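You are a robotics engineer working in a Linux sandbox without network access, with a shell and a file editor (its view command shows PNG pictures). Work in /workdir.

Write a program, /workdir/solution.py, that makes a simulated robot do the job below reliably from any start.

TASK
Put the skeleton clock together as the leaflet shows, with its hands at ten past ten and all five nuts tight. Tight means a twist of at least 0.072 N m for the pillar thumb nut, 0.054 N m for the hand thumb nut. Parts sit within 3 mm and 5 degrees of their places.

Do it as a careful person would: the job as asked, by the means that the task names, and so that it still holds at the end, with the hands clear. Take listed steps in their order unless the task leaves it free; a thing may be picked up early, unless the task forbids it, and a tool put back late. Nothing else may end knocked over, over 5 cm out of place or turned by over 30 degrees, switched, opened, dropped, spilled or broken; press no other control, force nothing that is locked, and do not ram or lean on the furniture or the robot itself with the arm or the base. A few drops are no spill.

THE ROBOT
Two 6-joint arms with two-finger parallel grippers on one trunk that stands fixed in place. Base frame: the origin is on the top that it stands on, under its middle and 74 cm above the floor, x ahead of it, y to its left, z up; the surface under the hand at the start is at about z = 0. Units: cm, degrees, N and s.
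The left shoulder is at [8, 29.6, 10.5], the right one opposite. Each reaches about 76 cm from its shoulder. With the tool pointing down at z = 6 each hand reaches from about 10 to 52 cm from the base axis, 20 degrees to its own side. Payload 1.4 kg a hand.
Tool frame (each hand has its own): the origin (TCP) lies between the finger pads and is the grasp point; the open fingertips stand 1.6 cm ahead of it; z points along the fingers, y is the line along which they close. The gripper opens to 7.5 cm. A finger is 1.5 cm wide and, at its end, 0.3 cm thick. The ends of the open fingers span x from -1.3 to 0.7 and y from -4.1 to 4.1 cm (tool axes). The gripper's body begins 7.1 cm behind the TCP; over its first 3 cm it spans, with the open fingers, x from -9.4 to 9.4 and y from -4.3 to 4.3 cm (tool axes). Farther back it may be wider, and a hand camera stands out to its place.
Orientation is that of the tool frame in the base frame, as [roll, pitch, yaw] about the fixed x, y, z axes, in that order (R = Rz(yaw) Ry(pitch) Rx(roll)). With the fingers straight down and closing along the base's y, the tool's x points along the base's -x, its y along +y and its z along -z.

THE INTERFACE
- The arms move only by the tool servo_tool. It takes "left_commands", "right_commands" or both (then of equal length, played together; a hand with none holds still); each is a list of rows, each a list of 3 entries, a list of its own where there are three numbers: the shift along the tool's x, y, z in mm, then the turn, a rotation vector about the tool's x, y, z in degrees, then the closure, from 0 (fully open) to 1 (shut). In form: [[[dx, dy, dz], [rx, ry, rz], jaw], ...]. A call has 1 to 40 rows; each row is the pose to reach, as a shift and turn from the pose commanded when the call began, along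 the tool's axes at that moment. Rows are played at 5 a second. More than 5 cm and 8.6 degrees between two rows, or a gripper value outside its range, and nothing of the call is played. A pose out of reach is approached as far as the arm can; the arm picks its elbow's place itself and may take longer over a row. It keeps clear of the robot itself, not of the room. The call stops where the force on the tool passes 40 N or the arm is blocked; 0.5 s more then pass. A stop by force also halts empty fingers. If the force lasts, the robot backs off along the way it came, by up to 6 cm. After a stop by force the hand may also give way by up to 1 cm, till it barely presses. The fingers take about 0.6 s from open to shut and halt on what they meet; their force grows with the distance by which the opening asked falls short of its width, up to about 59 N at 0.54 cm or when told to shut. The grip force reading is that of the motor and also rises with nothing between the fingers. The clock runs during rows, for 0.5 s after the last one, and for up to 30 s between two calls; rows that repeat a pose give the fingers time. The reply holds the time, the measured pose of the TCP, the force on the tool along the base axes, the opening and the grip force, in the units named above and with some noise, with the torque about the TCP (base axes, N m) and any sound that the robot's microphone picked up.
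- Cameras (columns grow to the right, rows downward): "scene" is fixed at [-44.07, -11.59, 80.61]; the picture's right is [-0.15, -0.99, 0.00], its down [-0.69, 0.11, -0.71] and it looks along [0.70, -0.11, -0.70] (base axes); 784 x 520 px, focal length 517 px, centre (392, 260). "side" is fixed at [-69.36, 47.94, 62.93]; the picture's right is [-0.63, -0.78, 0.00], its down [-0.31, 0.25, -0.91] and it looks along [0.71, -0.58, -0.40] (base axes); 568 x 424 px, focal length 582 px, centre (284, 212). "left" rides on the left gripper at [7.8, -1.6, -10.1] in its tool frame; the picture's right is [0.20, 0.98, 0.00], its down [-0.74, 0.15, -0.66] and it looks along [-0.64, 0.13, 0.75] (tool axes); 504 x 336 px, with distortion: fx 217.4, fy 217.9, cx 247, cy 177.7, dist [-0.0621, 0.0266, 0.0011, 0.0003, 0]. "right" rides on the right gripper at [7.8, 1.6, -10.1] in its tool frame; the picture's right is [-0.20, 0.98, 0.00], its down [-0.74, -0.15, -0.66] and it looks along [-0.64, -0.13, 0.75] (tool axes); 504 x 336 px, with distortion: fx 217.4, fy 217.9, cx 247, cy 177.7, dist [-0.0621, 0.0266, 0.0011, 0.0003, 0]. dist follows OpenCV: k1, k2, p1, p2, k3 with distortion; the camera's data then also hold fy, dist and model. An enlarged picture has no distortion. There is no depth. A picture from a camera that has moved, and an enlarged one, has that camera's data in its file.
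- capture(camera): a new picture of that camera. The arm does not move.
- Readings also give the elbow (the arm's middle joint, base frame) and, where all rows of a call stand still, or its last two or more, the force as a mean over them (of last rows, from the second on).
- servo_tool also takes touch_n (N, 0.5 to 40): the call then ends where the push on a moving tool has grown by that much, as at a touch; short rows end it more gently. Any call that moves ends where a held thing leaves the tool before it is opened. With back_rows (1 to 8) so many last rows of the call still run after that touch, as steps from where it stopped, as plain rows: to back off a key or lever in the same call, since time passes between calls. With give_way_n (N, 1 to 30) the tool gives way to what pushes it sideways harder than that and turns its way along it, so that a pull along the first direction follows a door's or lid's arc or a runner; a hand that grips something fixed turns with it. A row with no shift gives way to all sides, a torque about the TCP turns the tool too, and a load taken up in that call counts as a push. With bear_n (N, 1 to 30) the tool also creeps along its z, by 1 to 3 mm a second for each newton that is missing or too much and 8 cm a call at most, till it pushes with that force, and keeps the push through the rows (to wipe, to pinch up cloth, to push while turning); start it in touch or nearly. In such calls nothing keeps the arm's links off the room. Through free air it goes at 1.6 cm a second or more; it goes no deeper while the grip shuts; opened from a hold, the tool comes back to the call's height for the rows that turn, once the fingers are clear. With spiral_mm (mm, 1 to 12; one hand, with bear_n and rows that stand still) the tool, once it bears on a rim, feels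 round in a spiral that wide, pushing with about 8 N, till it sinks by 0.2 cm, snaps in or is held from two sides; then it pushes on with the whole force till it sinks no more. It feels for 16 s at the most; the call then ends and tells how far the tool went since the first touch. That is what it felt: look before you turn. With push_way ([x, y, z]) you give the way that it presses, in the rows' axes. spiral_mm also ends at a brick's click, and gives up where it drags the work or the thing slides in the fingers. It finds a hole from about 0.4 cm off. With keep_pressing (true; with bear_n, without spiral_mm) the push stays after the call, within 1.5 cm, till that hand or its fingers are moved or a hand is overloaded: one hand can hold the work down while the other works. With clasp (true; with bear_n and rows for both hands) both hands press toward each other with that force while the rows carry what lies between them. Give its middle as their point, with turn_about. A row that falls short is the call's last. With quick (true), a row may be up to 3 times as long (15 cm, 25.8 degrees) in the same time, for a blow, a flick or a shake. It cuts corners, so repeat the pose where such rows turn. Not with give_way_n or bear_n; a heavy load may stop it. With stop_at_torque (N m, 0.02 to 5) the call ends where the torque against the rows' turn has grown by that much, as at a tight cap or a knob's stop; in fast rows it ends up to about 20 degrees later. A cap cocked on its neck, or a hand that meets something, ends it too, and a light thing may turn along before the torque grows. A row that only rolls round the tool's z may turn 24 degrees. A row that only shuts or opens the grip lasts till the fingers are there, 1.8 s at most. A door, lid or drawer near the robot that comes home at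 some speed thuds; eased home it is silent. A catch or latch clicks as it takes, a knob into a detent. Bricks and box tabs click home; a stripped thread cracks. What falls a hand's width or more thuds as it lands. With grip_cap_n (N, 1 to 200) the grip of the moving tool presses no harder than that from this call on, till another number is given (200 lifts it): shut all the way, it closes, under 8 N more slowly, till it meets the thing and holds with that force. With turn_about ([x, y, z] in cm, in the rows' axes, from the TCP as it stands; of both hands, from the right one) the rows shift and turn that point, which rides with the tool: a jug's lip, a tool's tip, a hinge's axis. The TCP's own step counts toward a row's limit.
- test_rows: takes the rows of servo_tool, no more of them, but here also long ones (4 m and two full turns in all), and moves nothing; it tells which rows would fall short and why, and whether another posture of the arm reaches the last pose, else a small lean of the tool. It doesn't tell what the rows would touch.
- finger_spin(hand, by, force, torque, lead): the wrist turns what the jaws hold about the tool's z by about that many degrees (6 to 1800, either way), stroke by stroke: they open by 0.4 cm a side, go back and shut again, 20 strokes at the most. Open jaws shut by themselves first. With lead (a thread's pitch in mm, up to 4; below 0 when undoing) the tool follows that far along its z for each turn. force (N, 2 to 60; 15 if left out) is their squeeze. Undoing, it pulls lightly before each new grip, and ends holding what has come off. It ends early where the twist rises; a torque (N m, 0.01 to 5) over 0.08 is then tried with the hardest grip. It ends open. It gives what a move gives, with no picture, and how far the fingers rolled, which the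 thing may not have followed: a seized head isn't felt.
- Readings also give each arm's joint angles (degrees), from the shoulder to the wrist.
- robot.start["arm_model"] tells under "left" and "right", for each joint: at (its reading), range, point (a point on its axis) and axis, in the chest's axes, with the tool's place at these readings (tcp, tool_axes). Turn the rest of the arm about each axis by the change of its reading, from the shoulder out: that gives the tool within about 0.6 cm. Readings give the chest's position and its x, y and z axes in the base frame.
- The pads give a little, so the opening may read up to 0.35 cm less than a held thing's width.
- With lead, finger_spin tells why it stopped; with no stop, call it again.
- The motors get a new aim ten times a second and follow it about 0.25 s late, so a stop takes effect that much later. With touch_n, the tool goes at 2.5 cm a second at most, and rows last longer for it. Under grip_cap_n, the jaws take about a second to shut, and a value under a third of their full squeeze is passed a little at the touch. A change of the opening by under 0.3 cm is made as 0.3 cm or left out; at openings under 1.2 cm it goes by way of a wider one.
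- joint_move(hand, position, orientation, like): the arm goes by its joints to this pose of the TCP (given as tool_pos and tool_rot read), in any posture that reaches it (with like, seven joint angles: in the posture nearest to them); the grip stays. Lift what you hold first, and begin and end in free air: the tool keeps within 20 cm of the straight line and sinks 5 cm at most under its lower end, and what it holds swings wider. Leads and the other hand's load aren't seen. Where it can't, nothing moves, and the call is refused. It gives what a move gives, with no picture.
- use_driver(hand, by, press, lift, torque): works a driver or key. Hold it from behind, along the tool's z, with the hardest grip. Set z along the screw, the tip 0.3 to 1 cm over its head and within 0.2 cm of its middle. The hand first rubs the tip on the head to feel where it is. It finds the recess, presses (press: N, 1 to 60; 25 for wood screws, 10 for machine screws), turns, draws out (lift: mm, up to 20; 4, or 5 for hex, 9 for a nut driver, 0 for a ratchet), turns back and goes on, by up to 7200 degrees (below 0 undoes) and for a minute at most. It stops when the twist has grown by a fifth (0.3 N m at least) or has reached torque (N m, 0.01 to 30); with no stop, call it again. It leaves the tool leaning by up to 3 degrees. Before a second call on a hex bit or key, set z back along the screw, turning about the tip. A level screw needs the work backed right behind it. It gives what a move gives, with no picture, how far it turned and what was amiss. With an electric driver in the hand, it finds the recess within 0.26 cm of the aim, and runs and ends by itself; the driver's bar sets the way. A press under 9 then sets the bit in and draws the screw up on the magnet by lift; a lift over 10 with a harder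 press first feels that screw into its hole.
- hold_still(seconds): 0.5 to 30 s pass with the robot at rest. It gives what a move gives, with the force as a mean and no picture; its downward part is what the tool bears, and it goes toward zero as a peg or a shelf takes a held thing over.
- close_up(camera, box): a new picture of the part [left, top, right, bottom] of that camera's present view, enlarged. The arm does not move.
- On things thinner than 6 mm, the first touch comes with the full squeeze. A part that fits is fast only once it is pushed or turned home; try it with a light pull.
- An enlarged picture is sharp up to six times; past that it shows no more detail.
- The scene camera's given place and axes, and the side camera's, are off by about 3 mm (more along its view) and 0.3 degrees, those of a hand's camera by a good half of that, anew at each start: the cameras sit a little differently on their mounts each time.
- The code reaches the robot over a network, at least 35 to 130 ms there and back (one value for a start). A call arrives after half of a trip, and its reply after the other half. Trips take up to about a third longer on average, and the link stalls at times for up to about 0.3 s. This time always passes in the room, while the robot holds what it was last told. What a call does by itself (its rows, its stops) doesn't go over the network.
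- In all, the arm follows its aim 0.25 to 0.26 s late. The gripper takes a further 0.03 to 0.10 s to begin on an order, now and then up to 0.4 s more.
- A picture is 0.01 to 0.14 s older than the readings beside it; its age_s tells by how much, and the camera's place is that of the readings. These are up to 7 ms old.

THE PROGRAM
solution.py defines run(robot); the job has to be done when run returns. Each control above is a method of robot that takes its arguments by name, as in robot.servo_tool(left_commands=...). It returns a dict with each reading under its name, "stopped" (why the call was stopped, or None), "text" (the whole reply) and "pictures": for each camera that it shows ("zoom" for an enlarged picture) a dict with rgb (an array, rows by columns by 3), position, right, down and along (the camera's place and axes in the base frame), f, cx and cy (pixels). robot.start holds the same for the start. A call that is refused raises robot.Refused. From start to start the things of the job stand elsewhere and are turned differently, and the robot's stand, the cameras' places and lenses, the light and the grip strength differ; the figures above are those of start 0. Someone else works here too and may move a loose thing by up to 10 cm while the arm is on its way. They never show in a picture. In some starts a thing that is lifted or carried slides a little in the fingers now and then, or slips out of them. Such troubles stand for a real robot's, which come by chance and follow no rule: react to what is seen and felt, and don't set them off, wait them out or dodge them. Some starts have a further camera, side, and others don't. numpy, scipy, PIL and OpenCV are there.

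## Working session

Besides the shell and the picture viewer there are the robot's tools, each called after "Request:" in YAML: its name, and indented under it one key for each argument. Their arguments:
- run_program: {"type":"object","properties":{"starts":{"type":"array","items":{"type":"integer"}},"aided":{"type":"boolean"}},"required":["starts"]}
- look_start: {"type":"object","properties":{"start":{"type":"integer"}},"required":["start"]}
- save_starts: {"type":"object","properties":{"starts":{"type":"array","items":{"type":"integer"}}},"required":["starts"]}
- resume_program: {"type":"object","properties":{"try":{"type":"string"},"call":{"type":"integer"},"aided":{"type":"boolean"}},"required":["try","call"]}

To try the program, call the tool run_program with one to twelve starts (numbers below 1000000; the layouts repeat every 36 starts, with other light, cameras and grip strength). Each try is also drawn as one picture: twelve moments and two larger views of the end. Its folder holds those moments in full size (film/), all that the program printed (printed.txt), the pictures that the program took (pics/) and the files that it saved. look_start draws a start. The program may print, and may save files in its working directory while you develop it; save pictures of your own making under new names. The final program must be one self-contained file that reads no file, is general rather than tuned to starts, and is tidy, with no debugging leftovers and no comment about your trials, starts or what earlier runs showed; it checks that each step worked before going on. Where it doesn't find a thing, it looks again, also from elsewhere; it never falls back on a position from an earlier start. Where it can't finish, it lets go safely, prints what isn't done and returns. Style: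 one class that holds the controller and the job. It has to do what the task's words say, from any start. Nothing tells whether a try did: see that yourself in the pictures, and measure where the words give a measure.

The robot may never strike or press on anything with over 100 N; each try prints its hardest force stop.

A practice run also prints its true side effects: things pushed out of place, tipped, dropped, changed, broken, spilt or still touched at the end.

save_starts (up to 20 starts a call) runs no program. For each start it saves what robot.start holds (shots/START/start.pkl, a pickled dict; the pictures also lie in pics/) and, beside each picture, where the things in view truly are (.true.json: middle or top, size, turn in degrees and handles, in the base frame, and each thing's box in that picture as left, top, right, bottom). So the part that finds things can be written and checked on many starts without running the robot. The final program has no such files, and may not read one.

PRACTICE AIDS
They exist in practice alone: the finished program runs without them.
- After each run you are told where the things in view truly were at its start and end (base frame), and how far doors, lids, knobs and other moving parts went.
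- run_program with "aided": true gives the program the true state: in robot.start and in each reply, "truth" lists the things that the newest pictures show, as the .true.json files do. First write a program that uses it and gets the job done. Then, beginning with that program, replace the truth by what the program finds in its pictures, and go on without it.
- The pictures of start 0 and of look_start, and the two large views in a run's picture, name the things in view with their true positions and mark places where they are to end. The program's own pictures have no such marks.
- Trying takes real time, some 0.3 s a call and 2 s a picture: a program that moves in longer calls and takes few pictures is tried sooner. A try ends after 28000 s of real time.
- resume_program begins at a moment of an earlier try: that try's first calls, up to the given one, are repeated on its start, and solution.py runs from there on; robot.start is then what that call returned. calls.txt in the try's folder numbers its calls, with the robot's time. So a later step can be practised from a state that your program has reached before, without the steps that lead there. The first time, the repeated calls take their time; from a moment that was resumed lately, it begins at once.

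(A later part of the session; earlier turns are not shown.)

```bash
cd /workdir && cat src/80_job.py
```

```text
    # ------------------------------------------------------------ handling a part

    def approach(self, arm, tool, rise, margin=2.0, later=()):
        """Go to the tool pose, raised by as much of that height as the arm can reach; `later` are further joint angles to clear."""
        way = self.line(arm, tool, shifted(tool, UP * rise))
        self.aimed = [(arm, way[0])]
        if arm.slack(way[0]) <= -1.0:
            raise Trouble("a place is out of reach")
        joints = way[np.flatnonzero(way[:, 2] > min(way[0, 2] - 0.1, -1.1))[-1]]
        self.make_way(arm, way[0], joints, *later)
        self.travel(arm, joints, margin)

    def lift(self, arm, least):
        """Go straight up by at least that much, and till the fingers and their load are clear of the pins."""
        low = carry(arm.tool @ arm.grasp, arm.held.solid.corners) if arm.held else carry(arm.tool, [(0, 0, TIP)])
        pins = carry(self.board.at, [(0, 0, ARBOR_TOP), *((*place, STUD_TOP) for place in [*PILLARS, *PINS.values()])])
        beneath = cdist(pins[:, :2], low[:, :2]).min(1) < 2.5
        self.glide(arm, shifted(arm.goal, UP * (pins[beneath, 2] + 1 - low[:, 2].min()).max(initial=least)), 0.8)

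    def pick(self, arm, part, hold):
        """Take the part; False, with the part untouched, if it lies otherwise than the hold was chosen for."""
        planned, arm.opening = part.at, part.width + 2.0
        self.approach(arm, part.at @ hold, 6)
        self.see_part(arm, part, afresh=True)
        change = gap(planned, part.at)
        if np.linalg.norm(change[:3]) > 1.5 or np.linalg.norm(change[3:]) > 0.14:
            return False
        for attempt, rise in enumerate((1.4, 0.8, 0.8, 0.8, 0.8)):
            self.stroke(arm, shifted(part.at @ hold, UP * rise), 2.0)
            self.see_part(arm, part)
            miss = gap(arm.tool, part.at @ hold)[:3]
            self.say("pick miss", miss + UP * rise)
            if attempt and np.hypot(*miss[:2]) < 0.1 + 0.03 * attempt:
                break
        tall = part.low > 1 and lean(part.at) < 40
        for short in (0.1 * tall, 0, 0, 0):
            self.glide(arm, shifted(arm.goal, UP * (miss[2] + short - min(0.15 * part.fumbles, 0.4) * (not tall))), 0.3)
            self.see_part(arm, part)
            miss = gap(arm.tool, part.at @ hold)[:3]
            self.say("down miss", miss)
            if not (-0.7 < miss[2] < -0.16 or tall and miss[2] > 0.12):
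                break
        if miss[2] < -0.35 or np.hypot(*miss[:2]) > 0.4:
            raise Trouble(f"the fingers do not get to the {part.name}")
        grasp, part.fumbles = inverse(arm.tool) @ part.at, part.fumbles + 1
        if not self.grip(arm, part, 50 if part.solid.radius > 5 else 35):
            self.set_jaws(arm, part.width + 2.0)
            part.sure = False
            raise Trouble(f"the {part.name} was not caught by the fingers")
        axis, due = grasp[:3, 2], inverse(hold)
        grasp[:3, :3] = swing(axis, unit(axis * [1, 0, 1]) * np.hypot(due[0, 2], due[2, 2]) + (0, due[1, 2], 0)) @ grasp[:3, :3]
        grasp[1, 3] = due[1, 3]
        arm.held, arm.grasp, arm.origin, part.seated, part.likeness = part, grasp, part.at, False, 0.6
        self.lift(arm, 4)
        if not self.see_held(arm):
            raise Trouble(f"the {part.name} is not in the fingers as it should be")
        part.fumbles = 0
        return True

    def let_go(self, arm, rise):
        part, arm.held = arm.held, None
        part.spread = loose(0.15, 0.1, 1.0, 2.0 * part.keyed)
        self.set_jaws(arm, part.width + 0.9)
        self.lift(arm, rise)

    def set_down(self, arm, at):
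        """Put the held part on the table."""
        part = arm.held
        self.approach(arm, at @ inverse(arm.grasp), 4)
        self.see_held(arm)
        self.stroke(arm, shifted(at, UP * 1.2) @ inverse(arm.grasp), 2.0)
        self.see_held(arm, 0.05)
        self.glide(arm, shifted(arm.goal, UP * max(self.sunk(carry(part.at, part.solid.corners)) - 0.5, -2.2)), 0.3)
        self.say("set down", part.at[:3, 3] - at[:3, 3])
        self.let_go(arm, 5)
        if lean(at) < 40:
            part.at = pose(part.at[:3, 3] - UP * at[2, 3], rz(heading(part.at)))
        part.spread = part.solid.leeway(part.at, 0.3, 0.2)
        self.see_part(arm, part, afresh=True)

    def circle(self, arm, reach):
        """Take the held part once round the last goal, so that it finds the pin on whose tip it rests."""
        pivot, angles = arm.goal @ arm.grasp, np.linspace(0, 2 * np.pi, 13) + self.random.uniform(0, 2 * np.pi)
        steps = [reach * np.array([np.cos(a), np.sin(a), 0, 0, 0, 0.12 * arm.held.keyed * np.sin(2 * a)]) for a in angles]
        route = arm.solve(np.array([nudged(pivot, step) for step in [steps[0] / 2, *steps, steps[0] / 2, np.zeros(6)]]) @ inverse(arm.grasp))
        if arm.slack(route).min() > -1.0:
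            self.follow(arm, route)

    def thread(self, arm, turn):
        """Put the held part over its pin and bring it down to its seat; `turn` is its pose there on the board."""
        part, board, first = arm.held, self.board.at, arm.held.gates[0]
        away, aside = unit(turn[:3, :3] @ carry(inverse(arm.grasp), arm.mount[:3, 3]) * [-1, -1, 0]), np.zeros(3)

        def tool(height, by=0):
            return board @ shifted(turn, UP * height + by + aside - GLARE * away) @ inverse(arm.grasp)

        def look():
            """How high the part is over its seat, and how far beside its aim."""
            nonlocal board
            board = self.watch_board(arm)
            if not self.see_held(arm, 0.05):
                raise Trouble(f"the {part.name} is not in the fingers as it should be")
            off = gap(turn, inverse(board) @ part.at) + [*(GLARE * away), 0, 0, 0]
            self.say("off", off * [1, 1, 1, 57, 57, 57], self.reply[arm.name + "_ft_force"])
            return off[2], (off[:3] - aside) * [1, 1, 0]

        def catches(reaches):
            """Lower the part onto the tip of its pin, feeling round if it sticks there."""
            depth, grasp = 0.22 if part.twist else 0.3, arm.grasp
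            for reach in reaches:
                self.glide(arm, tool(first - depth - 0.35), 0.3)
                if reach:
                    self.circle(arm, reach)
                height, off = look()
                astray = np.linalg.norm(off + aside) > 0.33 or np.linalg.norm(gap(grasp, arm.grasp)[3:]) > 0.1
                if astray or height < first - depth:
                    return not astray
            return False

        def sinks(gate, below):
            """Lower the part along its pin till it is below that height, steering against any offset; its last height."""
            push = np.zeros(3)
            for reach in (0, 0.1, 0.18, 0.26, 0.18):
                self.glide(arm, tool(below - 0.35, push), 0.3 if gate else 0.5)
                if reach:
                    self.circle(arm, reach)
                height, off = look()
                if height < below:
                    break
                if np.linalg.norm(off) > 0.1:
                    push = np.clip(push - off, -0.5, 0.5)
                    self.glide(arm, tool(height + 0.4, push), 0.3)
            return height

        shifts = np.array([np.zeros(3), *(rz(yaw) @ (reach, 0, 0) for reach in (0.6, 1.2) for yaw in YAWS[::3])])
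        joints = arm.solve(np.array([tool(first + 1.2, shift) for shift in shifts]))
        room = np.where(arm.slack(joints) > 1, self.clearance(arm, np.nan_to_num(joints), part.width, skip=self.arms, laden=True), -9)
        wide = shifts[np.argmax(np.minimum(room, 1.1) - 0.2 * np.linalg.norm(shifts, axis=1))]
        self.approach(arm, tool(first, wide), 3)
        look()
        if self.clearance(arm, self.line(arm, tool(0.1), tool(first)), part.width + 0.5, skip=self.arms).min() < -0.25:
            raise Trouble(f"the {part.name} has turned too far in the fingers")
        self.stroke(arm, tool(first + 1.0, wide), 2.0)
        look()
        misses = 0
        for attempt in range(12):
            self.stroke(arm, tool(first + 0.35), 2.0)
            if np.linalg.norm(look()[1]) > 0.1 + 0.02 * attempt:
                continue
            if catches((0, 0.1, 0.18)[:misses + 2]):
                break
            self.glide(arm, shifted(arm.goal, UP * 1.5))
            aside, misses = (-0.18, 0.15, 0.0, -0.33)[misses % 4] * away, misses + 1
            self.say("missed the pin", misses)
        else:
            raise Trouble(f"the {part.name} does not go onto its pin")
        for gate in part.gates[1:]:
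            self.glide(arm, tool(gate + 0.3), 0.5)
            look()
            if sinks(gate, gate - 0.3) > gate - 0.3:
                raise Trouble(f"the {part.name} does not go onto its pin")
        if not part.twist and sinks(0, 0.17) > 0.6:
            raise Trouble(f"the {part.name} does not go down to its seat")

    def put_on(self, arm, at):
        """Fit the held part, let it go and see that it is in its place."""
        part = arm.held
        self.thread(arm, inverse(self.board.at) @ at)
        self.let_go(arm, max(part.gates[0] - part.low + 1.5, 3))
        if not self.check_seat(arm, part):
            self.lose(part, "did not stay in its place")

    def check_seat(self, arm, part):
        """Whether the part is on its pin; it counts as seated if it is also down and turned as it should be."""
        due, board = part.gates[0] - 0.35 if part.twist else 0.0, self.watch_board(arm)
        for height in (due, 0.6 - due):
            off = self.see_seated(arm, part, board, height)
            self.say("RESULT", part.name, None if off is None else off * [1, 1, 1, 57, 57, 57])
            if off is not None:
                part.at, part.spread = self.board.at @ nudged(part.seat, off * [0, 0, 1, 0, 0, part.keyed]), loose(0.1, 0.1, 0.5, 2.0 * part.keyed)
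                part.seated, part.sure = off[2] < due + 0.25 and abs(off[5]) * part.keyed < np.radians(3.5), True
                return True
        return False

    # ------------------------------------------------------------ nuts

    def sweep(self, nut):
        """The arm, the tool's pitch and the widest range of yaws with which to turn the nut."""
        yaws, seat, options = np.radians(np.arange(0, 720, 5)), self.board.at @ nut.seat, []
        for arm in self.arms:
            for pitch in np.radians([0, 6, 12, 20, 30]):
                joints = arm.solve(seat @ pinch(0.3, pitch, yaws))
                free = (arm.slack(joints) > 2.5) & (arm.slack(arm.solve(seat @ pinch(1.3, pitch, yaws))) > 0)
                if free.any():
                    free[free] = self.clearance(arm, joints[free], nut.width + 1.4, skip=[nut, *self.arms]) > 0.1
                runs = np.flatnonzero(np.diff([0, *free, 0])).reshape(-1, 2)
                for start, end in runs:
                    busy = np.linalg.norm(arm.tool[:3, 3] - seat[:3, 3]) < 10
                    options.append((yaws[end - 1] - yaws[start] - 3 * pitch + busy, arm, pitch, yaws[end - 1], yaws[start]))
        if not options or max(o[3] - o[4] for o in options) < 0.6:
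            raise Trouble(f"no room to turn the {nut.name}")
        return max((o for o in options if o[3] - o[4] >= 0.6), key=lambda o: o[0])[1:]

    def screw(self, nut):
        """Run the nut down stroke by stroke till the twist stops two strokes; after a stop comes a slow and harder one."""
        arm, pitch, first, last = self.sweep(nut)
        board, middle, trim = self.board.at, (first + last) / 2, 0.0
        self.say("span", arm.name, np.degrees([pitch, first, last]))

        def tool(yaw):
            return board @ nut.seat @ pinch(0.3 + trim, pitch, yaw)

        def roll(start, end, pace, **options):
            route = arm.solve(tool(np.linspace(start, end, 24)[1:]))
            if arm.slack(route).min() <= -1.0:
                raise Trouble(f"no room to turn the {nut.name}")
            arm.mark = arm.read
            return self.follow(arm, self.paced(arm, [arm.joints, *route], pace), **options)

        arm.opening = nut.width + 1.4
        self.approach(arm, tool(middle), 3, 1.0, arm.solve(tool(np.linspace(first, last, 5))))
        board = self.watch_board(arm)
        self.stroke(arm, tool(middle), 2.0)
        yaw, stops, slow, height = middle, 0, False, (inverse(board @ nut.seat) @ nut.at)[2, 3]
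        for _ in range(int(np.radians(4500) / (first - last))):
            if not roll(yaw, first, 3.8):
                raise Trouble("the arm was stopped beside the nut")
            board = self.watch_board(arm)
            off = self.see_seated(arm, nut, board, height)
            if off is None:
                self.lose(nut, "did not stay on its stud")
            height, nut.at = off[2], shifted(self.board.at @ nut.seat, UP * off[2])
            if stops >= 2 and height < 0.2:
                nut.tight = True
                return self.lift(arm, 3)
            for _ in range(3):
                low = gap(arm.tool, tool(first))[2] - trim + max(height / 2, 0)
                if abs(low) < 0.17:
                    break
                trim = np.clip(trim + 0.8 * low, -0.7, 0.7)
                self.glide(arm, tool(first), 0.3)
            gripped, slow = self.grip(arm, nut, 30), stops > 0 and not slow
            end, pace, torque = (max(last, first - 0.7), 1.0, 1.8) if slow else (last, 3.0, 1.3)
            stopped = gripped and not roll(first, end, pace, stop_at_torque=torque * nut.twist) and "torque" in self.halt
            stops = stops + 1 if stopped else stops * slow
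            yaw = middle + wrap(heading(inverse(board @ nut.seat) @ arm.tool @ pose(axes=FLIP)) - middle)
            self.say("stroke", height, stops, slow, trim, np.degrees(first - yaw), np.degrees(arm.read - arm.aim)[5], self.reply[arm.name + "_moment"], self.reply[arm.name + "_ft_force"], arm.width, gap(tool(yaw), arm.tool)[:3] @ arm.tool[:3, :3])
            self.set_jaws(arm, nut.width + 1.4)
            if stops > 4 or not gripped:
                break
        raise Trouble(f"the {nut.name} does not get tight")

    # ------------------------------------------------------------ the job

    def advance(self, part):
        """Do the next thing that the part needs."""
        self.aimed = []
        if not self.board.sure:
            self.find_board_again()
        elif part.at is None:
            self.find_again(part)
        elif not part.sure:
            for arm in islice(self.visits(carry(part.at, part.solid.middle), 22), 2):
                self.see_part(arm, part, afresh=True)
            part.sure = True
        elif part.seated:
            self.screw(part)
        else:
            move = part.balks % 3 == 2 and self.fetch(part) or self.plan(part) or self.fetch(part)
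            part.balks += 1
            if not move:
                part.sure = False
                raise Trouble(f"the {part.name} cannot be reached")
            arm, hold, at = move
            final = np.linalg.norm(at[:3, 3] - carry(self.board.at, part.seat[:3, 3])) < 0.1
            self.say("plan", part.name, part.width, arm.name, final, at[:3, 3], lean(hold @ pose(axes=FLIP)), np.degrees(arm.solve(part.at @ hold)), np.degrees(arm.solve(at @ hold)))
            if self.pick(arm, part, hold):
                part.balks = 0
                (self.put_on if final else self.set_down)(arm, at)

    def find_again(self, part):
        """Look for a lost part: on its pin if it was lost there, then all over the bench."""
        seat = carry(self.board.at, part.seat[:3, 3])
        if part.near is not None and np.hypot(*(part.near - seat)[:2]) < 1.5:
            if any(self.check_seat(arm, part) for arm in islice(self.visits(seat, 20), 2)):
                return
        self.search([part], part.near)
        if part.at is None:
            raise Trouble(f"the {part.name} was not found")

    def find_board_again(self):
        was = self.board.at
        for arm in self.visits(was[:3, 3], 42, floor=14):
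            found = self.find_big(self.board, BOARD_FACE, lattice(-16, 17, -16, 17, 2) + was[:3, 3], YAWS[:12], YAWS, [arm])
            seen, self.board.at = self.board.at, was
            if found:
                self.place_board(seen)
                self.doubt[36:, 36:] += loose(0.7, 0, 0, 2)
                self.board.sure = True
                return
        raise Trouble("the backboard was not found again")

    def recover(self):
        """Get the fingers out of the work, and put whatever they hold on the table."""
        for arm in self.arms:
            for _ in range(4):
                self.shunned += self.aimed
                self.aimed, arm.goal, arm.mark = [], arm.tool, arm.read
                try:
                    if not arm.held and arm.width > 0.6:
                        self.set_jaws(arm, max(arm.opening, arm.width + 0.9 * (arm.opening < arm.width - 0.3)))
                    self.lift(arm, 4 * (arm.tool[2, 3] < 18))
                    if arm.held:
                        self.set_down(arm, self.place_for(arm))
                    break
                except Trouble as trouble:
                    self.say("TROUBLE in recover", trouble)
            if arm.held:
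                raise Trouble(f"the {arm.held.name} cannot be put down")

    def fit_part(self, part):
        troubles, self.shunned = [], []
        for _ in range(30):
            try:
                self.advance(part)
            except Trouble as trouble:
                troubles.append(str(trouble))
                self.say("TROUBLE", trouble)
                self.recover()
                if troubles.count(troubles[-1]) == 6:
                    raise
            if part.done:
                return
        raise Trouble(f"the {part.name} does not come to rest in its place")

    def survey(self):
        """Find the furniture, learn the arms' errors and find the parts."""
        for arm in self.arms:
            self.take_aim(arm)
        self.find_room()
        self.find_peg_board([name for name in ("scene", "side") if name in self.lenses])
        for arm in self.arms:
            self.park_both()
            self.calibrate(arm)
        self.park_both()
        self.search(self.parts)

    def inspect(self):
        """See that tightening the last nut has left the hands at their time."""
        for part in self.parts[-3:-1]:
            if not any(self.check_seat(arm, part) for arm in islice(self.visits(part.at[:3, 3], 18), 3)):
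                part.seated = False

    def withdraw(self):
        """Leave nothing in the fingers, and fold the arms up clear of the work."""
        if self.board.at is not None:
            with suppress(Trouble):
                self.recover()
        for arm in self.arms:
            if arm.held:
                with suppress(Trouble):
                    self.glide(arm, shifted(arm.tool, UP * self.sunk(carry(arm.held.at, arm.held.solid.corners))), touch_n=15)
                    self.let_go(arm, 6)
        self.park_both()

    def work(self):
        try:
            self.survey()
            for part in self.parts:
                self.fit_part(part)
            self.inspect()
        except Trouble as trouble:
            print(f"Stopped: {trouble}.")
        finally:
            self.withdraw()
        left = [part.name for part in self.parts if not part.done]
        print(f"Not done: {', '.join(left)}." if left else "The clock is put together, with its nuts tight.")


def run(robot):
    ClockMaker(robot).work()
```

```bash
cd /workdir && cat src/30_shapes.py src/70_plan.py
```

```text
# ---------------------------------------------------------------- the kit and its surroundings

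def tube(bottom, top, radius, stuff, edges, bore=0.0, at=(0.0, 0.0)):
    return (*at, bottom, top, radius, bore, stuff, edges)


def mirrored(half):
    return list(half) + [(-x, y) for x, y in reversed(half)]


def wheel(level, radius, inner, stuff, height, pinion):
    """A spoked wheel with a pinion on a steel tube that ends in a hub."""
    return Solid([tube(0, level, 0.49, "steel", "bs"), tube(pinion, pinion + 0.55, 0.66, "steel", "TB"),
                  tube(level, level + 0.18, radius, stuff, "TBh", inner),
                  tube(level - 0.05, height, 0.6, "steel", "tsh", 0.24)])


def clock_hand(collar, bore, neck, spade, tip):
    """A collar with a blade along y; neck, spade and tip are (half width, y) of the blade."""
    return Solid([tube(0, 0.8, collar, "black", "tbsh", bore)],
                 [slab(mirrored([(0.19, collar - 0.05), neck]), 0, 0.08, "black"),
                  slab(mirrored([neck, spade, tip]), 0, 0.08, "black")])


def thumb_nut(radius, height, stuff):
    return Solid([tube(0.07, height - 0.08, radius - 0.015, stuff, "TBs"), tube(0, height, radius - 0.08, stuff, "th", 0.28)])


def numerals(ring):
    """How much ink the dial has at these points of its face."""
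    face = np.zeros((240, 240), np.uint8)
    for hour in range(1, 13):
        figure, (x, y) = np.zeros((40, 60), np.uint8), 119.5 + 88 * (rz(hour * np.pi / 6) @ (0, -1, 0))[:2]
        cv2.putText(figure, str(hour), (30 - 10 * len(str(hour)), 30), cv2.FONT_HERSHEY_COMPLEX, 1.0, 255)
        face |= cv2.warpAffine(figure, np.array([[0.7, 0, x - 20.6], [0, 0.95, y - 19]]), face.shape)
    places = (ring[..., :2] * [20, -20] + 119.5).astype(np.float32)
    ink = cv2.remap(cv2.GaussianBlur(face.astype(np.float32), (0, 0), 1.2), places, None, cv2.INTER_LINEAR)
    return ink - ink.mean(1, keepdims=True)


PILLARS = [(-6.2, -4.2), (6.2, -4.2), (5.0, 4.2), (-5.0, 4.2)]
PINS = {"barrel": (-3.23, -0.79), "copper": (2.72, 1.31), "anchor": (-1.70, 3.33), "escape": (0.90, 3.33)}
DIAL_PINS = [(-4.4, -1.4), (4.4, -1.4), (0.0, 4.3)]
MINUTE_PIN = (1.96, -1.4)
WASHER, PILLAR_TOP, PIN_TOP, STUD_TOP, ARBOR_TOP = 2.6, 7.1, 5.2, 8.3, 12.7

BOARD = Solid(
    [tube(2.45, PILLAR_TOP, 0.42, "brass", "tbs", at=p) for p in PILLARS]
    + [tube(PILLAR_TOP, STUD_TOP - 0.05, 0.21, "steel", "Tbs", at=p) for p in PILLARS]
    + [tube(2.45, WASHER, 0.51, "steel", "t", at=p) for p in [(0, 0), *PINS.values()]]
    + [tube(WASHER, PIN_TOP - 0.05, 0.2, "steel", "Tbs", at=p) for p in PINS.values()]
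    + [tube(WASHER, ARBOR_TOP, 0.2, "steel", "Tbs")],
    [slab(mirrored([(6.97, -7.42), (8.92, -5.47), (8.92, 5.47), (6.97, 7.42)]), 0.4, 2.1, "wood", "TB"),
     slab(mirrored([(7.2, -5.2), (7.2, -2.0), (5.8, 5.4)]), 2.1, 2.45, "brass"),
     bar(-1.71, 1.71, -6.8, -5.77, 2.1, 2.15, "brass")])

BARREL = Solid([tube(0, 0.33, 2.77, "brass", "TB"), tube(0.33, 1.72, 2.29, "brass", "Tbs"),
                tube(1.72, 2.8, 0.6, "brass", "tbsh", 0.24)])
LARGE_WHEEL = wheel(2.12, 2.46, 1.97, "brass", 3.5, 0.0)
COPPER_WHEEL = wheel(2.62, 2.16, 1.67, "copper", 3.8, 2.0)
ESCAPE_WHEEL = wheel(3.12, 1.47, 1.07, "steel", 4.3, 2.5)
ANCHOR = Solid(
    [tube(0, 3.05, 0.49, "steel", "bs"), tube(3.05, 4.3, 0.6, "steel", "tsh", 0.24)],
    [slab([(x, side * y) for x, y in outline], 3.11, 3.35, "blue", "tb") for side in (1, -1) for outline in
     ([(0.25, 0.6), (1.09, 1.64), (1.3, 1.31), (0.45, 0.27)], [(1.09, 1.64), (1.5, 1.64), (1.65, 1.25), (1.3, 1.31)])],
    rolls=np.radians([-54, -36, -18, 0, 18, 36, 54]))
PLATE = Solid(
    [tube(0.3, 1.22, 0.69, "brass", "tbsh", 0.27), tube(0.3, 1.22, 0.44, "brass", "tbs", at=MINUTE_PIN),
     tube(1.22, 2.26, 0.2, "steel", "Ts", at=MINUTE_PIN)]
    + [tube(0.3, 1.17, 0.2, "steel", "Tbs", at=p) for p in DIAL_PINS]
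    + [tube(0.29, 0.3, 0.3, "hole", "t", at=p) for p in PILLARS],
    [bar(-6.9, 6.9, -4.9, -3.5, 0.05, 0.29, "brass", "tB"), bar(-5.7, 5.7, 3.5, 4.9, 0.05, 0.29, "brass", "tB"),
     bar(-0.8, 0.8, -3.5, 3.5, 0.05, 0.29, "brass", "tB")]
    + [bar(side * x0, side * x1, y0, y1, 0.05, 0.29, "brass", "tB") for side in (1, -1)
       for x0, x1, y0, y1 in ((5.0, 5.7, -3.5, 3.5), (0.8, 5.0, -2.0, -0.8))])
CANNON = Solid([tube(0, 0.4, 0.73, "steel", "TB"), tube(0.4, 2.7, 0.43, "steel", "tbsh", 0.25)])
MINUTE_WHEEL = Solid([tube(0, 0.2, 1.79, "brass", "TBh", 1.265), tube(0, 1.3, 0.67, "steel", "Tsh", 0.24)])
HOUR_WHEEL = Solid([tube(0, 0.2, 1.86, "brass", "TBh", 1.36), tube(0, 1.4, 0.84, "brass", "tbs"),
                    tube(1.4, 2.2, 0.64, "brass", "Tsh", 0.45)])
DIAL = Solid([tube(1.7, 2.48, 5.78, "brass", "Tbs", 3.4), tube(2.48, 2.5, 5.68, "paper", "th", 3.46)]
             + [tube(0, 1.7, 0.52, "brass", "bs", at=p) for p in DIAL_PINS],
             [block(bar(4, 5, 0, 1, 2, 2.4, "brass")[0], "brass",
                    [(rz(a) @ (5.25, y, 2.5), rz(a) @ (5.6, y, 2.5), 1.0) for a in np.arange(12) * np.pi / 6 for y in (-0.04, 0.04)])])
DIAL_RING = np.array([rz(np.radians(np.arange(360))) @ (radius, 0, 2.5) for radius in np.linspace(3.75, 5.1, 16)])
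DIAL_INK = numerals(DIAL_RING)
BOARD_WITH_DIAL = Solid(BOARD.tubes + [(x, y, lo + PILLAR_TOP + 0.22, hi + PILLAR_TOP + 0.22, *rest)
                                       for x, y, lo, hi, *rest in DIAL.tubes[:2]], BOARD.blocks)
HOUR_HAND = clock_hand(0.94, 0.67, (0.14, 2.59), (0.43, 2.91), (0.06, 3.89))
MINUTE_HAND = clock_hand(0.69, 0.24, (0.12, 3.72), (0.25, 4.0), (0.03, 5.41))
PILLAR_NUT = thumb_nut(0.8, 0.9, "brass")
HAND_NUT = thumb_nut(0.65, 1.0, "steel")

BOARD_FACE = np.array([(-8.5, -7, 2.1), (8.5, -7, 2.1), (8.5, 7, 2.1), (-8.5, 7, 2.1)])
PEG_FACE = np.array([(-11.5, -10.8, 1), (11.5, -10.8, 1), (11.5, 10.8, 1), (-11.5, 10.8, 1)])
LEAFLET_FACE = np.array([(-21.2, -9.65, 0.25), (21.2, -9.65, 0.25), (21.2, 5.5, 26.2), (-21.2, 5.5, 26.2)])
LEAFLET = Solid([], [block([*LEAFLET_FACE, *(LEAFLET_FACE + (0, 0.3, -0.2))], "paper",
                           [(LEAFLET_FACE[i - 1], LEAFLET_FACE[i], 1.0) for i in range(4)]),
                     block([(x, y, z) for x in (-20, 20) for y, z in ((-9, 0), (10, 0), (5.6, 25))], "paper")])
PEG_BOARD = Solid([tube(1.0, 1.8, 0.15, "steel", "Ts", at=(7.6 * i, 7.2 * j)) for i in (-1, 0, 1) for j in (-1, 0, 1)],
                  [bar(-11.5, 11.5, -10.8, 10.8, 0, 1.0, "wood", "tB")])
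REST_OF_BENCH = Solid([], [bar(-150, -72, -42, 12, 0, 8, "other"), bar(-150, -80, -10, 12, 0, 27, "other")])
ARM_BASE = Solid([tube(0, 20, 5.3, "robot", "")], [bar(-4, 4, -10.2, 10.2, 0, 0.6, "robot", "")])
KEPT_CLEAR = Solid([tube(0, 20, 5.9, "robot", "")], [bar(-5.4, 5.4, -12.2, 12.2, 0, 2.5, "robot", "")])
CAMERA_POST = Balls(np.array([(0, 0, 1.0), (-11, 0, 66), *np.linspace((0, 0, 3), (-16, 0, 54), 20),
                              *np.linspace((-16, 0, 57), (-16, 0, 70), 5)]), np.array([6.5, 6] + [2.8] * 25))


class Thing:
    """A shape and the belief about where it is."""

    def __init__(self, name, solid):
        self.name, self.solid = name, solid
        self.at, self.spread, self.sure = None, None, True


class Part(Thing):
    """A part of the kit.

    `seat` is its place on the backboard, and `gates` are the heights above that at which it meets a
    pin or pipe. `hold` is the width where it is gripped and the lowest height for the fingertips.
    `bearing` is the turn about its pin that it needs, if any; `twist` is what makes a nut tight.
    """

    def __init__(self, name, solid, place, level, tops, hold, bearing=None, twist=None):
        super().__init__(name, solid)
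        self.seat = pose((*place, level), rz(np.radians(bearing or 0.0)))
        self.gates, (self.girth, self.low), self.width = [top - level for top in tops], hold, hold[0]
        self.keyed, self.twist = bearing is not None, twist
        self.seated, self.tight, self.near, self.likeness, self.fumbles, self.balks = False, False, None, 1.0, 0, 0
        self.points = solid.outline(np.array([30.0, 0, 30]), 1.0)[0]

    @property
    def done(self):
        return self.seated and (self.tight or not self.twist)


def kit():
    """The parts in the leaflet's order."""
    plate, bush = PILLAR_TOP + 0.3, PILLAR_TOP + 1.22
    return [
        Part("barrel", BARREL, PINS["barrel"], WASHER, [PIN_TOP], (1.2, 1.8)),
        Part("large wheel", LARGE_WHEEL, (0, 0), WASHER, [ARBOR_TOP], (1.2, 2.35)),
        Part("copper wheel", COPPER_WHEEL, PINS["copper"], WASHER, [PIN_TOP], (1.2, 2.85)),
        Part("anchor", ANCHOR, PINS["anchor"], WASHER, [PIN_TOP], (1.2, 3.35), bearing=0),
        Part("escape wheel", ESCAPE_WHEEL, PINS["escape"], WASHER, [PIN_TOP], (1.2, 3.35)),
        Part("front plate", PLATE, (0, 0), PILLAR_TOP, [ARBOR_TOP, STUD_TOP], (1.4, 0.3), bearing=0),
        *[Part(f"pillar nut {i + 1}", PILLAR_NUT, place, plate, [STUD_TOP], (1.6, 0.05), twist=0.072)
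          for i, place in enumerate(PILLARS)],
        Part("minute wheel", MINUTE_WHEEL, MINUTE_PIN, bush, [PILLAR_TOP + 2.4], (1.2, 0.25)),
        Part("cannon pinion", CANNON, (0, 0), bush, [ARBOR_TOP], (0.86, 1.5)),
        Part("hour wheel", HOUR_WHEEL, (0, 0), bush + 0.5, [ARBOR_TOP, bush + 2.7], (1.7, 0.4)),
        Part("dial", DIAL, (0, 0), plate, [PILLAR_TOP + 1.3], (2.4, 1.4), bearing=0),
        Part("hour hand", HOUR_HAND, (0, 0), bush + 1.9, [ARBOR_TOP, bush + 2.7], (1.9, 0.05), bearing=55),
        Part("minute hand", MINUTE_HAND, (0, 0), bush + 2.7, [ARBOR_TOP], (1.4, 0.05), bearing=-60),
        Part("hand nut", HAND_NUT, (0, 0), bush + 3.5, [ARBOR_TOP], (1.3, 0.05), twist=0.054),
    ]

    # ------------------------------------------------------------ choosing grasps

    def holds(self, part, tipped):
        """Tool poses in the part's frame, by kind of hold and yaw, with a cost for each and the pitch of each kind."""
        sides = [-4.6, 4.6] if part.solid is DIAL else [0.0]
        pitch, side, deep = (a.reshape(-1, 1) for a in np.meshgrid(PITCHES, sides, [1, 0] if tipped else [1]))
        tools = pinch(np.maximum(part.low + 0.15, 0.37 * (pitch > 0.85)), pitch, YAWS, side, deep)
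        return tools, ((pitch - 0.25) / 0.6) ** 2 - deep + np.where(self.leeroom(part, tools, 0.5) > 0, 1, np.inf), pitch

    def tilts(self, part, pitch):
        """How a part in a steep hold leans as it is stood on the table: no more than lets it right itself."""
        foot = np.linalg.norm(part.solid.corners[part.solid.corners[:, 2] < 0.1, :2], axis=1).max()
        most = 0.78 * np.arctan2(min(foot, 0.9), part.low + 0.7)
        tilt = np.clip(pitch - np.clip(pitch, -0.62, 0.77), -most, most)
        return pose(np.multiply.outer(foot * np.abs(np.sin(tilt)), UP), rz(YAWS) @ ry(tilt) @ rz(-YAWS))

    def leeroom(self, part, tools, extra):
        """The gap between the part and the gripper, opened by that much more, at these tool poses in the part's frame."""
        balls = gripper_balls(part.width + extra, (0, 0))
        room = part.solid.distance(carry(tools, balls[:, :3]).reshape(-1, 3)).reshape(*tools.shape[:-2], -1) - balls[:, 3]
        return room.min(-1)

    def rate(self, arm, tools, rises, widths, skip=None):
        """A cost for coming down to each tool pose past these heights; without `skip`, by reach alone."""
        joints = arm.solve(np.stack([shifted(tools, UP * rise) for rise in rises]))
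        slack, low = arm.slack(joints).min(0), np.nan_to_num(joints[0])
        cost = (low[..., 4] / 0.9) ** 2 + (low[..., 5] / 1.6) ** 2 + np.maximum(-low[..., 2] - 0.5, 0) * 2 + 2 / np.maximum(slack, 1)
        for other, tried in self.shunned:
            cost += 4 * (other is arm) * (np.abs(low - tried).max(-1) < 0.22)
        good = slack > 1.0
        for width in widths if skip is not None else ():
            centres, radii = arm.balls(joints[0, good], width)
            cost[good] += 3 * np.maximum(1.2 - (centres[..., 2] - radii)[:, radii > 1].min(1), 0) / len(widths)
            good[good] = (centres[..., 2] - 1.25 * radii).min(1) > -0.1
            if good.any():
                room = self.clearance(arm, joints[:, good].reshape(-1, 6), width, -0.9, skip + self.arms).reshape(len(rises), -1).min(0)
                tight = np.maximum(1 - self.keep_out(arm, joints[:, good].reshape(-1, 6), width), 0).reshape(len(rises), -1).max(0)
                cost[good] += (0.5 / np.maximum(room, 0.1) + 2.5 * tight ** 2) / len(widths)
                good[good] = room > 0.15
        return np.where(good, cost, np.inf)

    def rate_picks(self, part, at, tools, asks=150):
        """For each arm, a cost for taking the part with these holds where it rests at that pose.

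        After a failed try, the robot is asked about so many of the holds that come near its own body.
        """
        room = np.min([self.leeroom(part, shifted(tools, rise * at[2, :3]), extra)
                       for rise, extra in ((0.45, 2.0), (0.45, 1.2), (1.2, 2.0), (2.2, 2.0))], 0)
        cost = np.where(room > 0.1, 7 * np.maximum(0.45 - room, 0), np.inf)
        sunk = self.sunk(carry(at, part.solid.corners))
        at = shifted(at, UP * np.clip(sunk, -0.4 * (sunk > -1), 0.8))
        costs = [self.rate(arm, at @ tools, [0, 1.5, 3], [part.width + 2.0], [part]) + cost for arm in self.arms]
        for arm, cost in zip(self.arms, costs):
            if part.balks and np.linalg.norm(arm.tool[:3, 3] - at[:3, 3]) < 18:
                for index in sorted(map(tuple, np.argwhere(np.isfinite(cost))), key=cost.item)[:asks]:
                    tool = at @ tools[index]
                    if self.keep_out(arm, arm.solve(tool[None]), part.width + 2.0) < 2.2 and not self.allows(arm, tool, part.width + 2.0):
                        cost[index] = np.inf
        return costs

    def plan(self, part):
        """The next move for the part, if there is one: arm, hold, and its pose at the seat or where to regrasp it."""
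        start, part.width = part.at, part.girth
        tools, cost, pitch = self.holds(part, lean(start) > 40)
        steep = np.select([np.abs(pitch - 0.04) > 0.67, np.abs(pitch - 0.15) > 0.45], [np.inf, 8.0])
        tilts = self.tilts(part, pitch * (lean(start) > 40))
        seat = self.board.at @ part.seat
        rises = [0.1, *np.linspace(1.0, part.gates[0] + 1.6, 4)]
        picks = [pick + cost + (tools[..., :3, 1] @ start[2, :3] / 0.2) ** 2 for pick in self.rate_picks(part, start, tools)]
        seats = [self.rate(arm, seat @ tools, rises, [part.width + 0.9, part.width], [part]) + cost + steep for arm in self.arms]

        def join(first, second):
            """Costs by turn of the part between two places, with the best kind of hold and yaw for each."""
            totals = np.array([first + np.roll(second, -turn, 1) for turn in range(len(YAWS))]).reshape(len(YAWS), -1)
            return totals.min(1), totals.argmin(1)

        def move(arm, choices, turn, at):
            hold, tilt = (poses.reshape(-1, 4, 4)[choices[turn]] for poses in (tools, tilts))
            return arm, hold, at @ pose(axes=rz(YAWS[turn])) @ tilt

        def via(spot, skip):
            at, found = pose(spot), []
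            there = [self.rate(arm, at @ tilts @ tools, [0, 1.5, 3], [part.width + 2.0], skip) + cost for arm in self.arms]
            onward = np.min([join(put, again)[0] for put, again in zip(seats, there)], 0)
            onward = np.minimum(onward if part.keyed else onward.min(), 40 + np.linalg.norm(spot - seat[:3, 3]) / 2)
            for arm, pick, put in zip(self.arms, picks, there):
                totals, choices = join(pick, put)
                turn = (totals + onward).argmin()
                found.append(((totals + onward)[turn] + 2, move(arm, choices, turn, at)))
            return min(found, key=lambda o: o[0])

        options = []
        for arm, pick, put in zip(self.arms, picks, seats):
            totals, choices = join(pick, put)
            turn = 0 if part.keyed else totals.argmin()
            options.append((totals[turn], move(arm, choices, turn, seat)))
        if min(o[0] for o in options) > 9 and np.isfinite(picks).any():
            spots = sorted(self.free_spots(part), key=lambda spot: via(spot, None)[0])
            options += [via(spot, [part]) for spot in spots[:8]]
        total, chosen = min(options, key=lambda o: o[0])
        return chosen if np.isfinite(total) else None

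    def fetch(self, part):
        """A move that takes an awkwardly placed part by whatever can be pinched and leaves it where it is better to get at."""
        up, picks, options = part.at[2, :3], [], []
        for part.width, tools in any_pinches(part.solid):
            tools = tools[tools[:, :3, 2] @ up < -0.3]
            tools = tools[self.leeroom(part, tools, 0.3) > 0.03]
            if len(tools):
                cost = 6 * (1 + tools[:, :3, 2] @ up) + 2 * (abs(part.width - part.girth) > 0.3)
                cost += (tools[:, :3, 1] @ up / (0.25 if part.width > 0.5 else 1.0)) ** 2
                for arm, pick in zip(self.arms, self.rate_picks(part, part.at, tools, 25) + cost):
                    picks += [(pick[i], arm, tools[i], part.width) for i in pick.argsort()[:4] if np.isfinite(pick[i])]
        part.width = part.girth
        lying = [axes for axes in [part.at[:3, :3], *part.solid.stances(False)] if 40 < lean(axes) < 105][:1] * (lean(part.at) > 40)
        for axes in [np.eye(3), *lying] * bool(picks):
            places = self.placements(part, axes)
            onward = self.prospects(part, places)
            best = onward.argsort()[:150] if lean(axes) > 40 else slice(None)
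            for cost, arm, hold, width in sorted(picks, key=lambda pick: pick[0])[:12]:
                totals = cost + self.rate(arm, places[best] @ hold, [0, 3], [width + 1.0], [part]) + onward[best]
                options.append((totals.min(), width, (arm, hold, places[best][totals.argmin()])))
        total, part.width, chosen = min(options, key=lambda o: o[0], default=(np.inf, part.girth, None))
        return chosen if np.isfinite(total) else None

    def prospects(self, part, places):
        """A cost for going on with the part from each of these poses, which differ only in place and heading."""
        cost, up = 0.15 * np.linalg.norm(places[:, :3, 3] - self.board.at[:3, 3], axis=1), places[0, 2, :3]
        if lean(places[0]) < 40:
            return cost + 2 * (part.low > 1)
        standing = self.holds(part, True)[0].reshape(-1, 4, 4)
        standing = standing[(np.abs(standing[:, :3, 1] @ up) < 0.14) & (standing[:, :3, 2] @ up < -0.6)]
        onward = [self.rate(arm, places[:, None] @ standing, [0, 3], [part.width + 2.0], [part]) for arm in self.arms]
        return cost + 4 + np.min(onward, (0, 2), initial=60)

    def placements(self, part, axes):
        """Poses at free spots of the table in which the part is tipped as these axes say."""
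        corners = part.solid.corners @ axes.T
        resting = pose(-axes @ part.solid.middle * [1, 1, 0] - UP * corners[:, 2].min(), axes)
        return np.array([pose(spot, rz(yaw)) @ resting for spot in self.free_spots(part) for yaw in YAWS])

    def place_for(self, arm):
        """The pose on the table in which the arm can best leave what it holds: upright, or else as it was found."""
        part = arm.held
        for axes in (np.eye(3), arm.origin[:3, :3]):
            places = self.placements(part, axes)
            cost = self.rate(arm, places @ inverse(arm.grasp), [0.2, 1.5, 3], [part.width + 1.0], [part])
            if np.isfinite(cost).any():
                return places[np.argmin(cost + 0.05 * np.linalg.norm(places[:, :3, 3] - part.at[:3, 3], axis=1))]
        return arm.origin

    def free_spots(self, part):
        """Places on the table with room for the part and the fingers."""
        grid = np.array([(x, y, 0.0) for x in np.arange(12, 58, 3.0) for y in np.arange(-51, 52, 3.0)])
        grid = grid[np.linalg.norm(grid - self.board.at[:3, 3], axis=1) < 48]
        room = (grid @ self.walls[:, :3].T + self.walls[:, 3]).min(1, initial=99) - 8
        for body, at in self.bodies([part, *self.arms]):
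            room = np.minimum(room, body.distance(carry(inverse(at), grid + UP * 0.5)))
        room = np.minimum(room, carry(inverse(self.leaflet.at), grid)[:, 1] + 62)
        room -= np.linalg.norm(part.solid.corners[:, :2], axis=1).max()
        spots = []
        for i in np.argsort(-np.minimum(room, 5) + 0.01 * np.linalg.norm(grid - self.board.at[:3, 3], axis=1)):
            if room[i] > 1.5 and all(np.linalg.norm(grid[i] - spot) > 5 for spot in spots):
                spots.append(grid[i])
        return spots or [part.at[:3, 3] * [1, 1, 0]]
```

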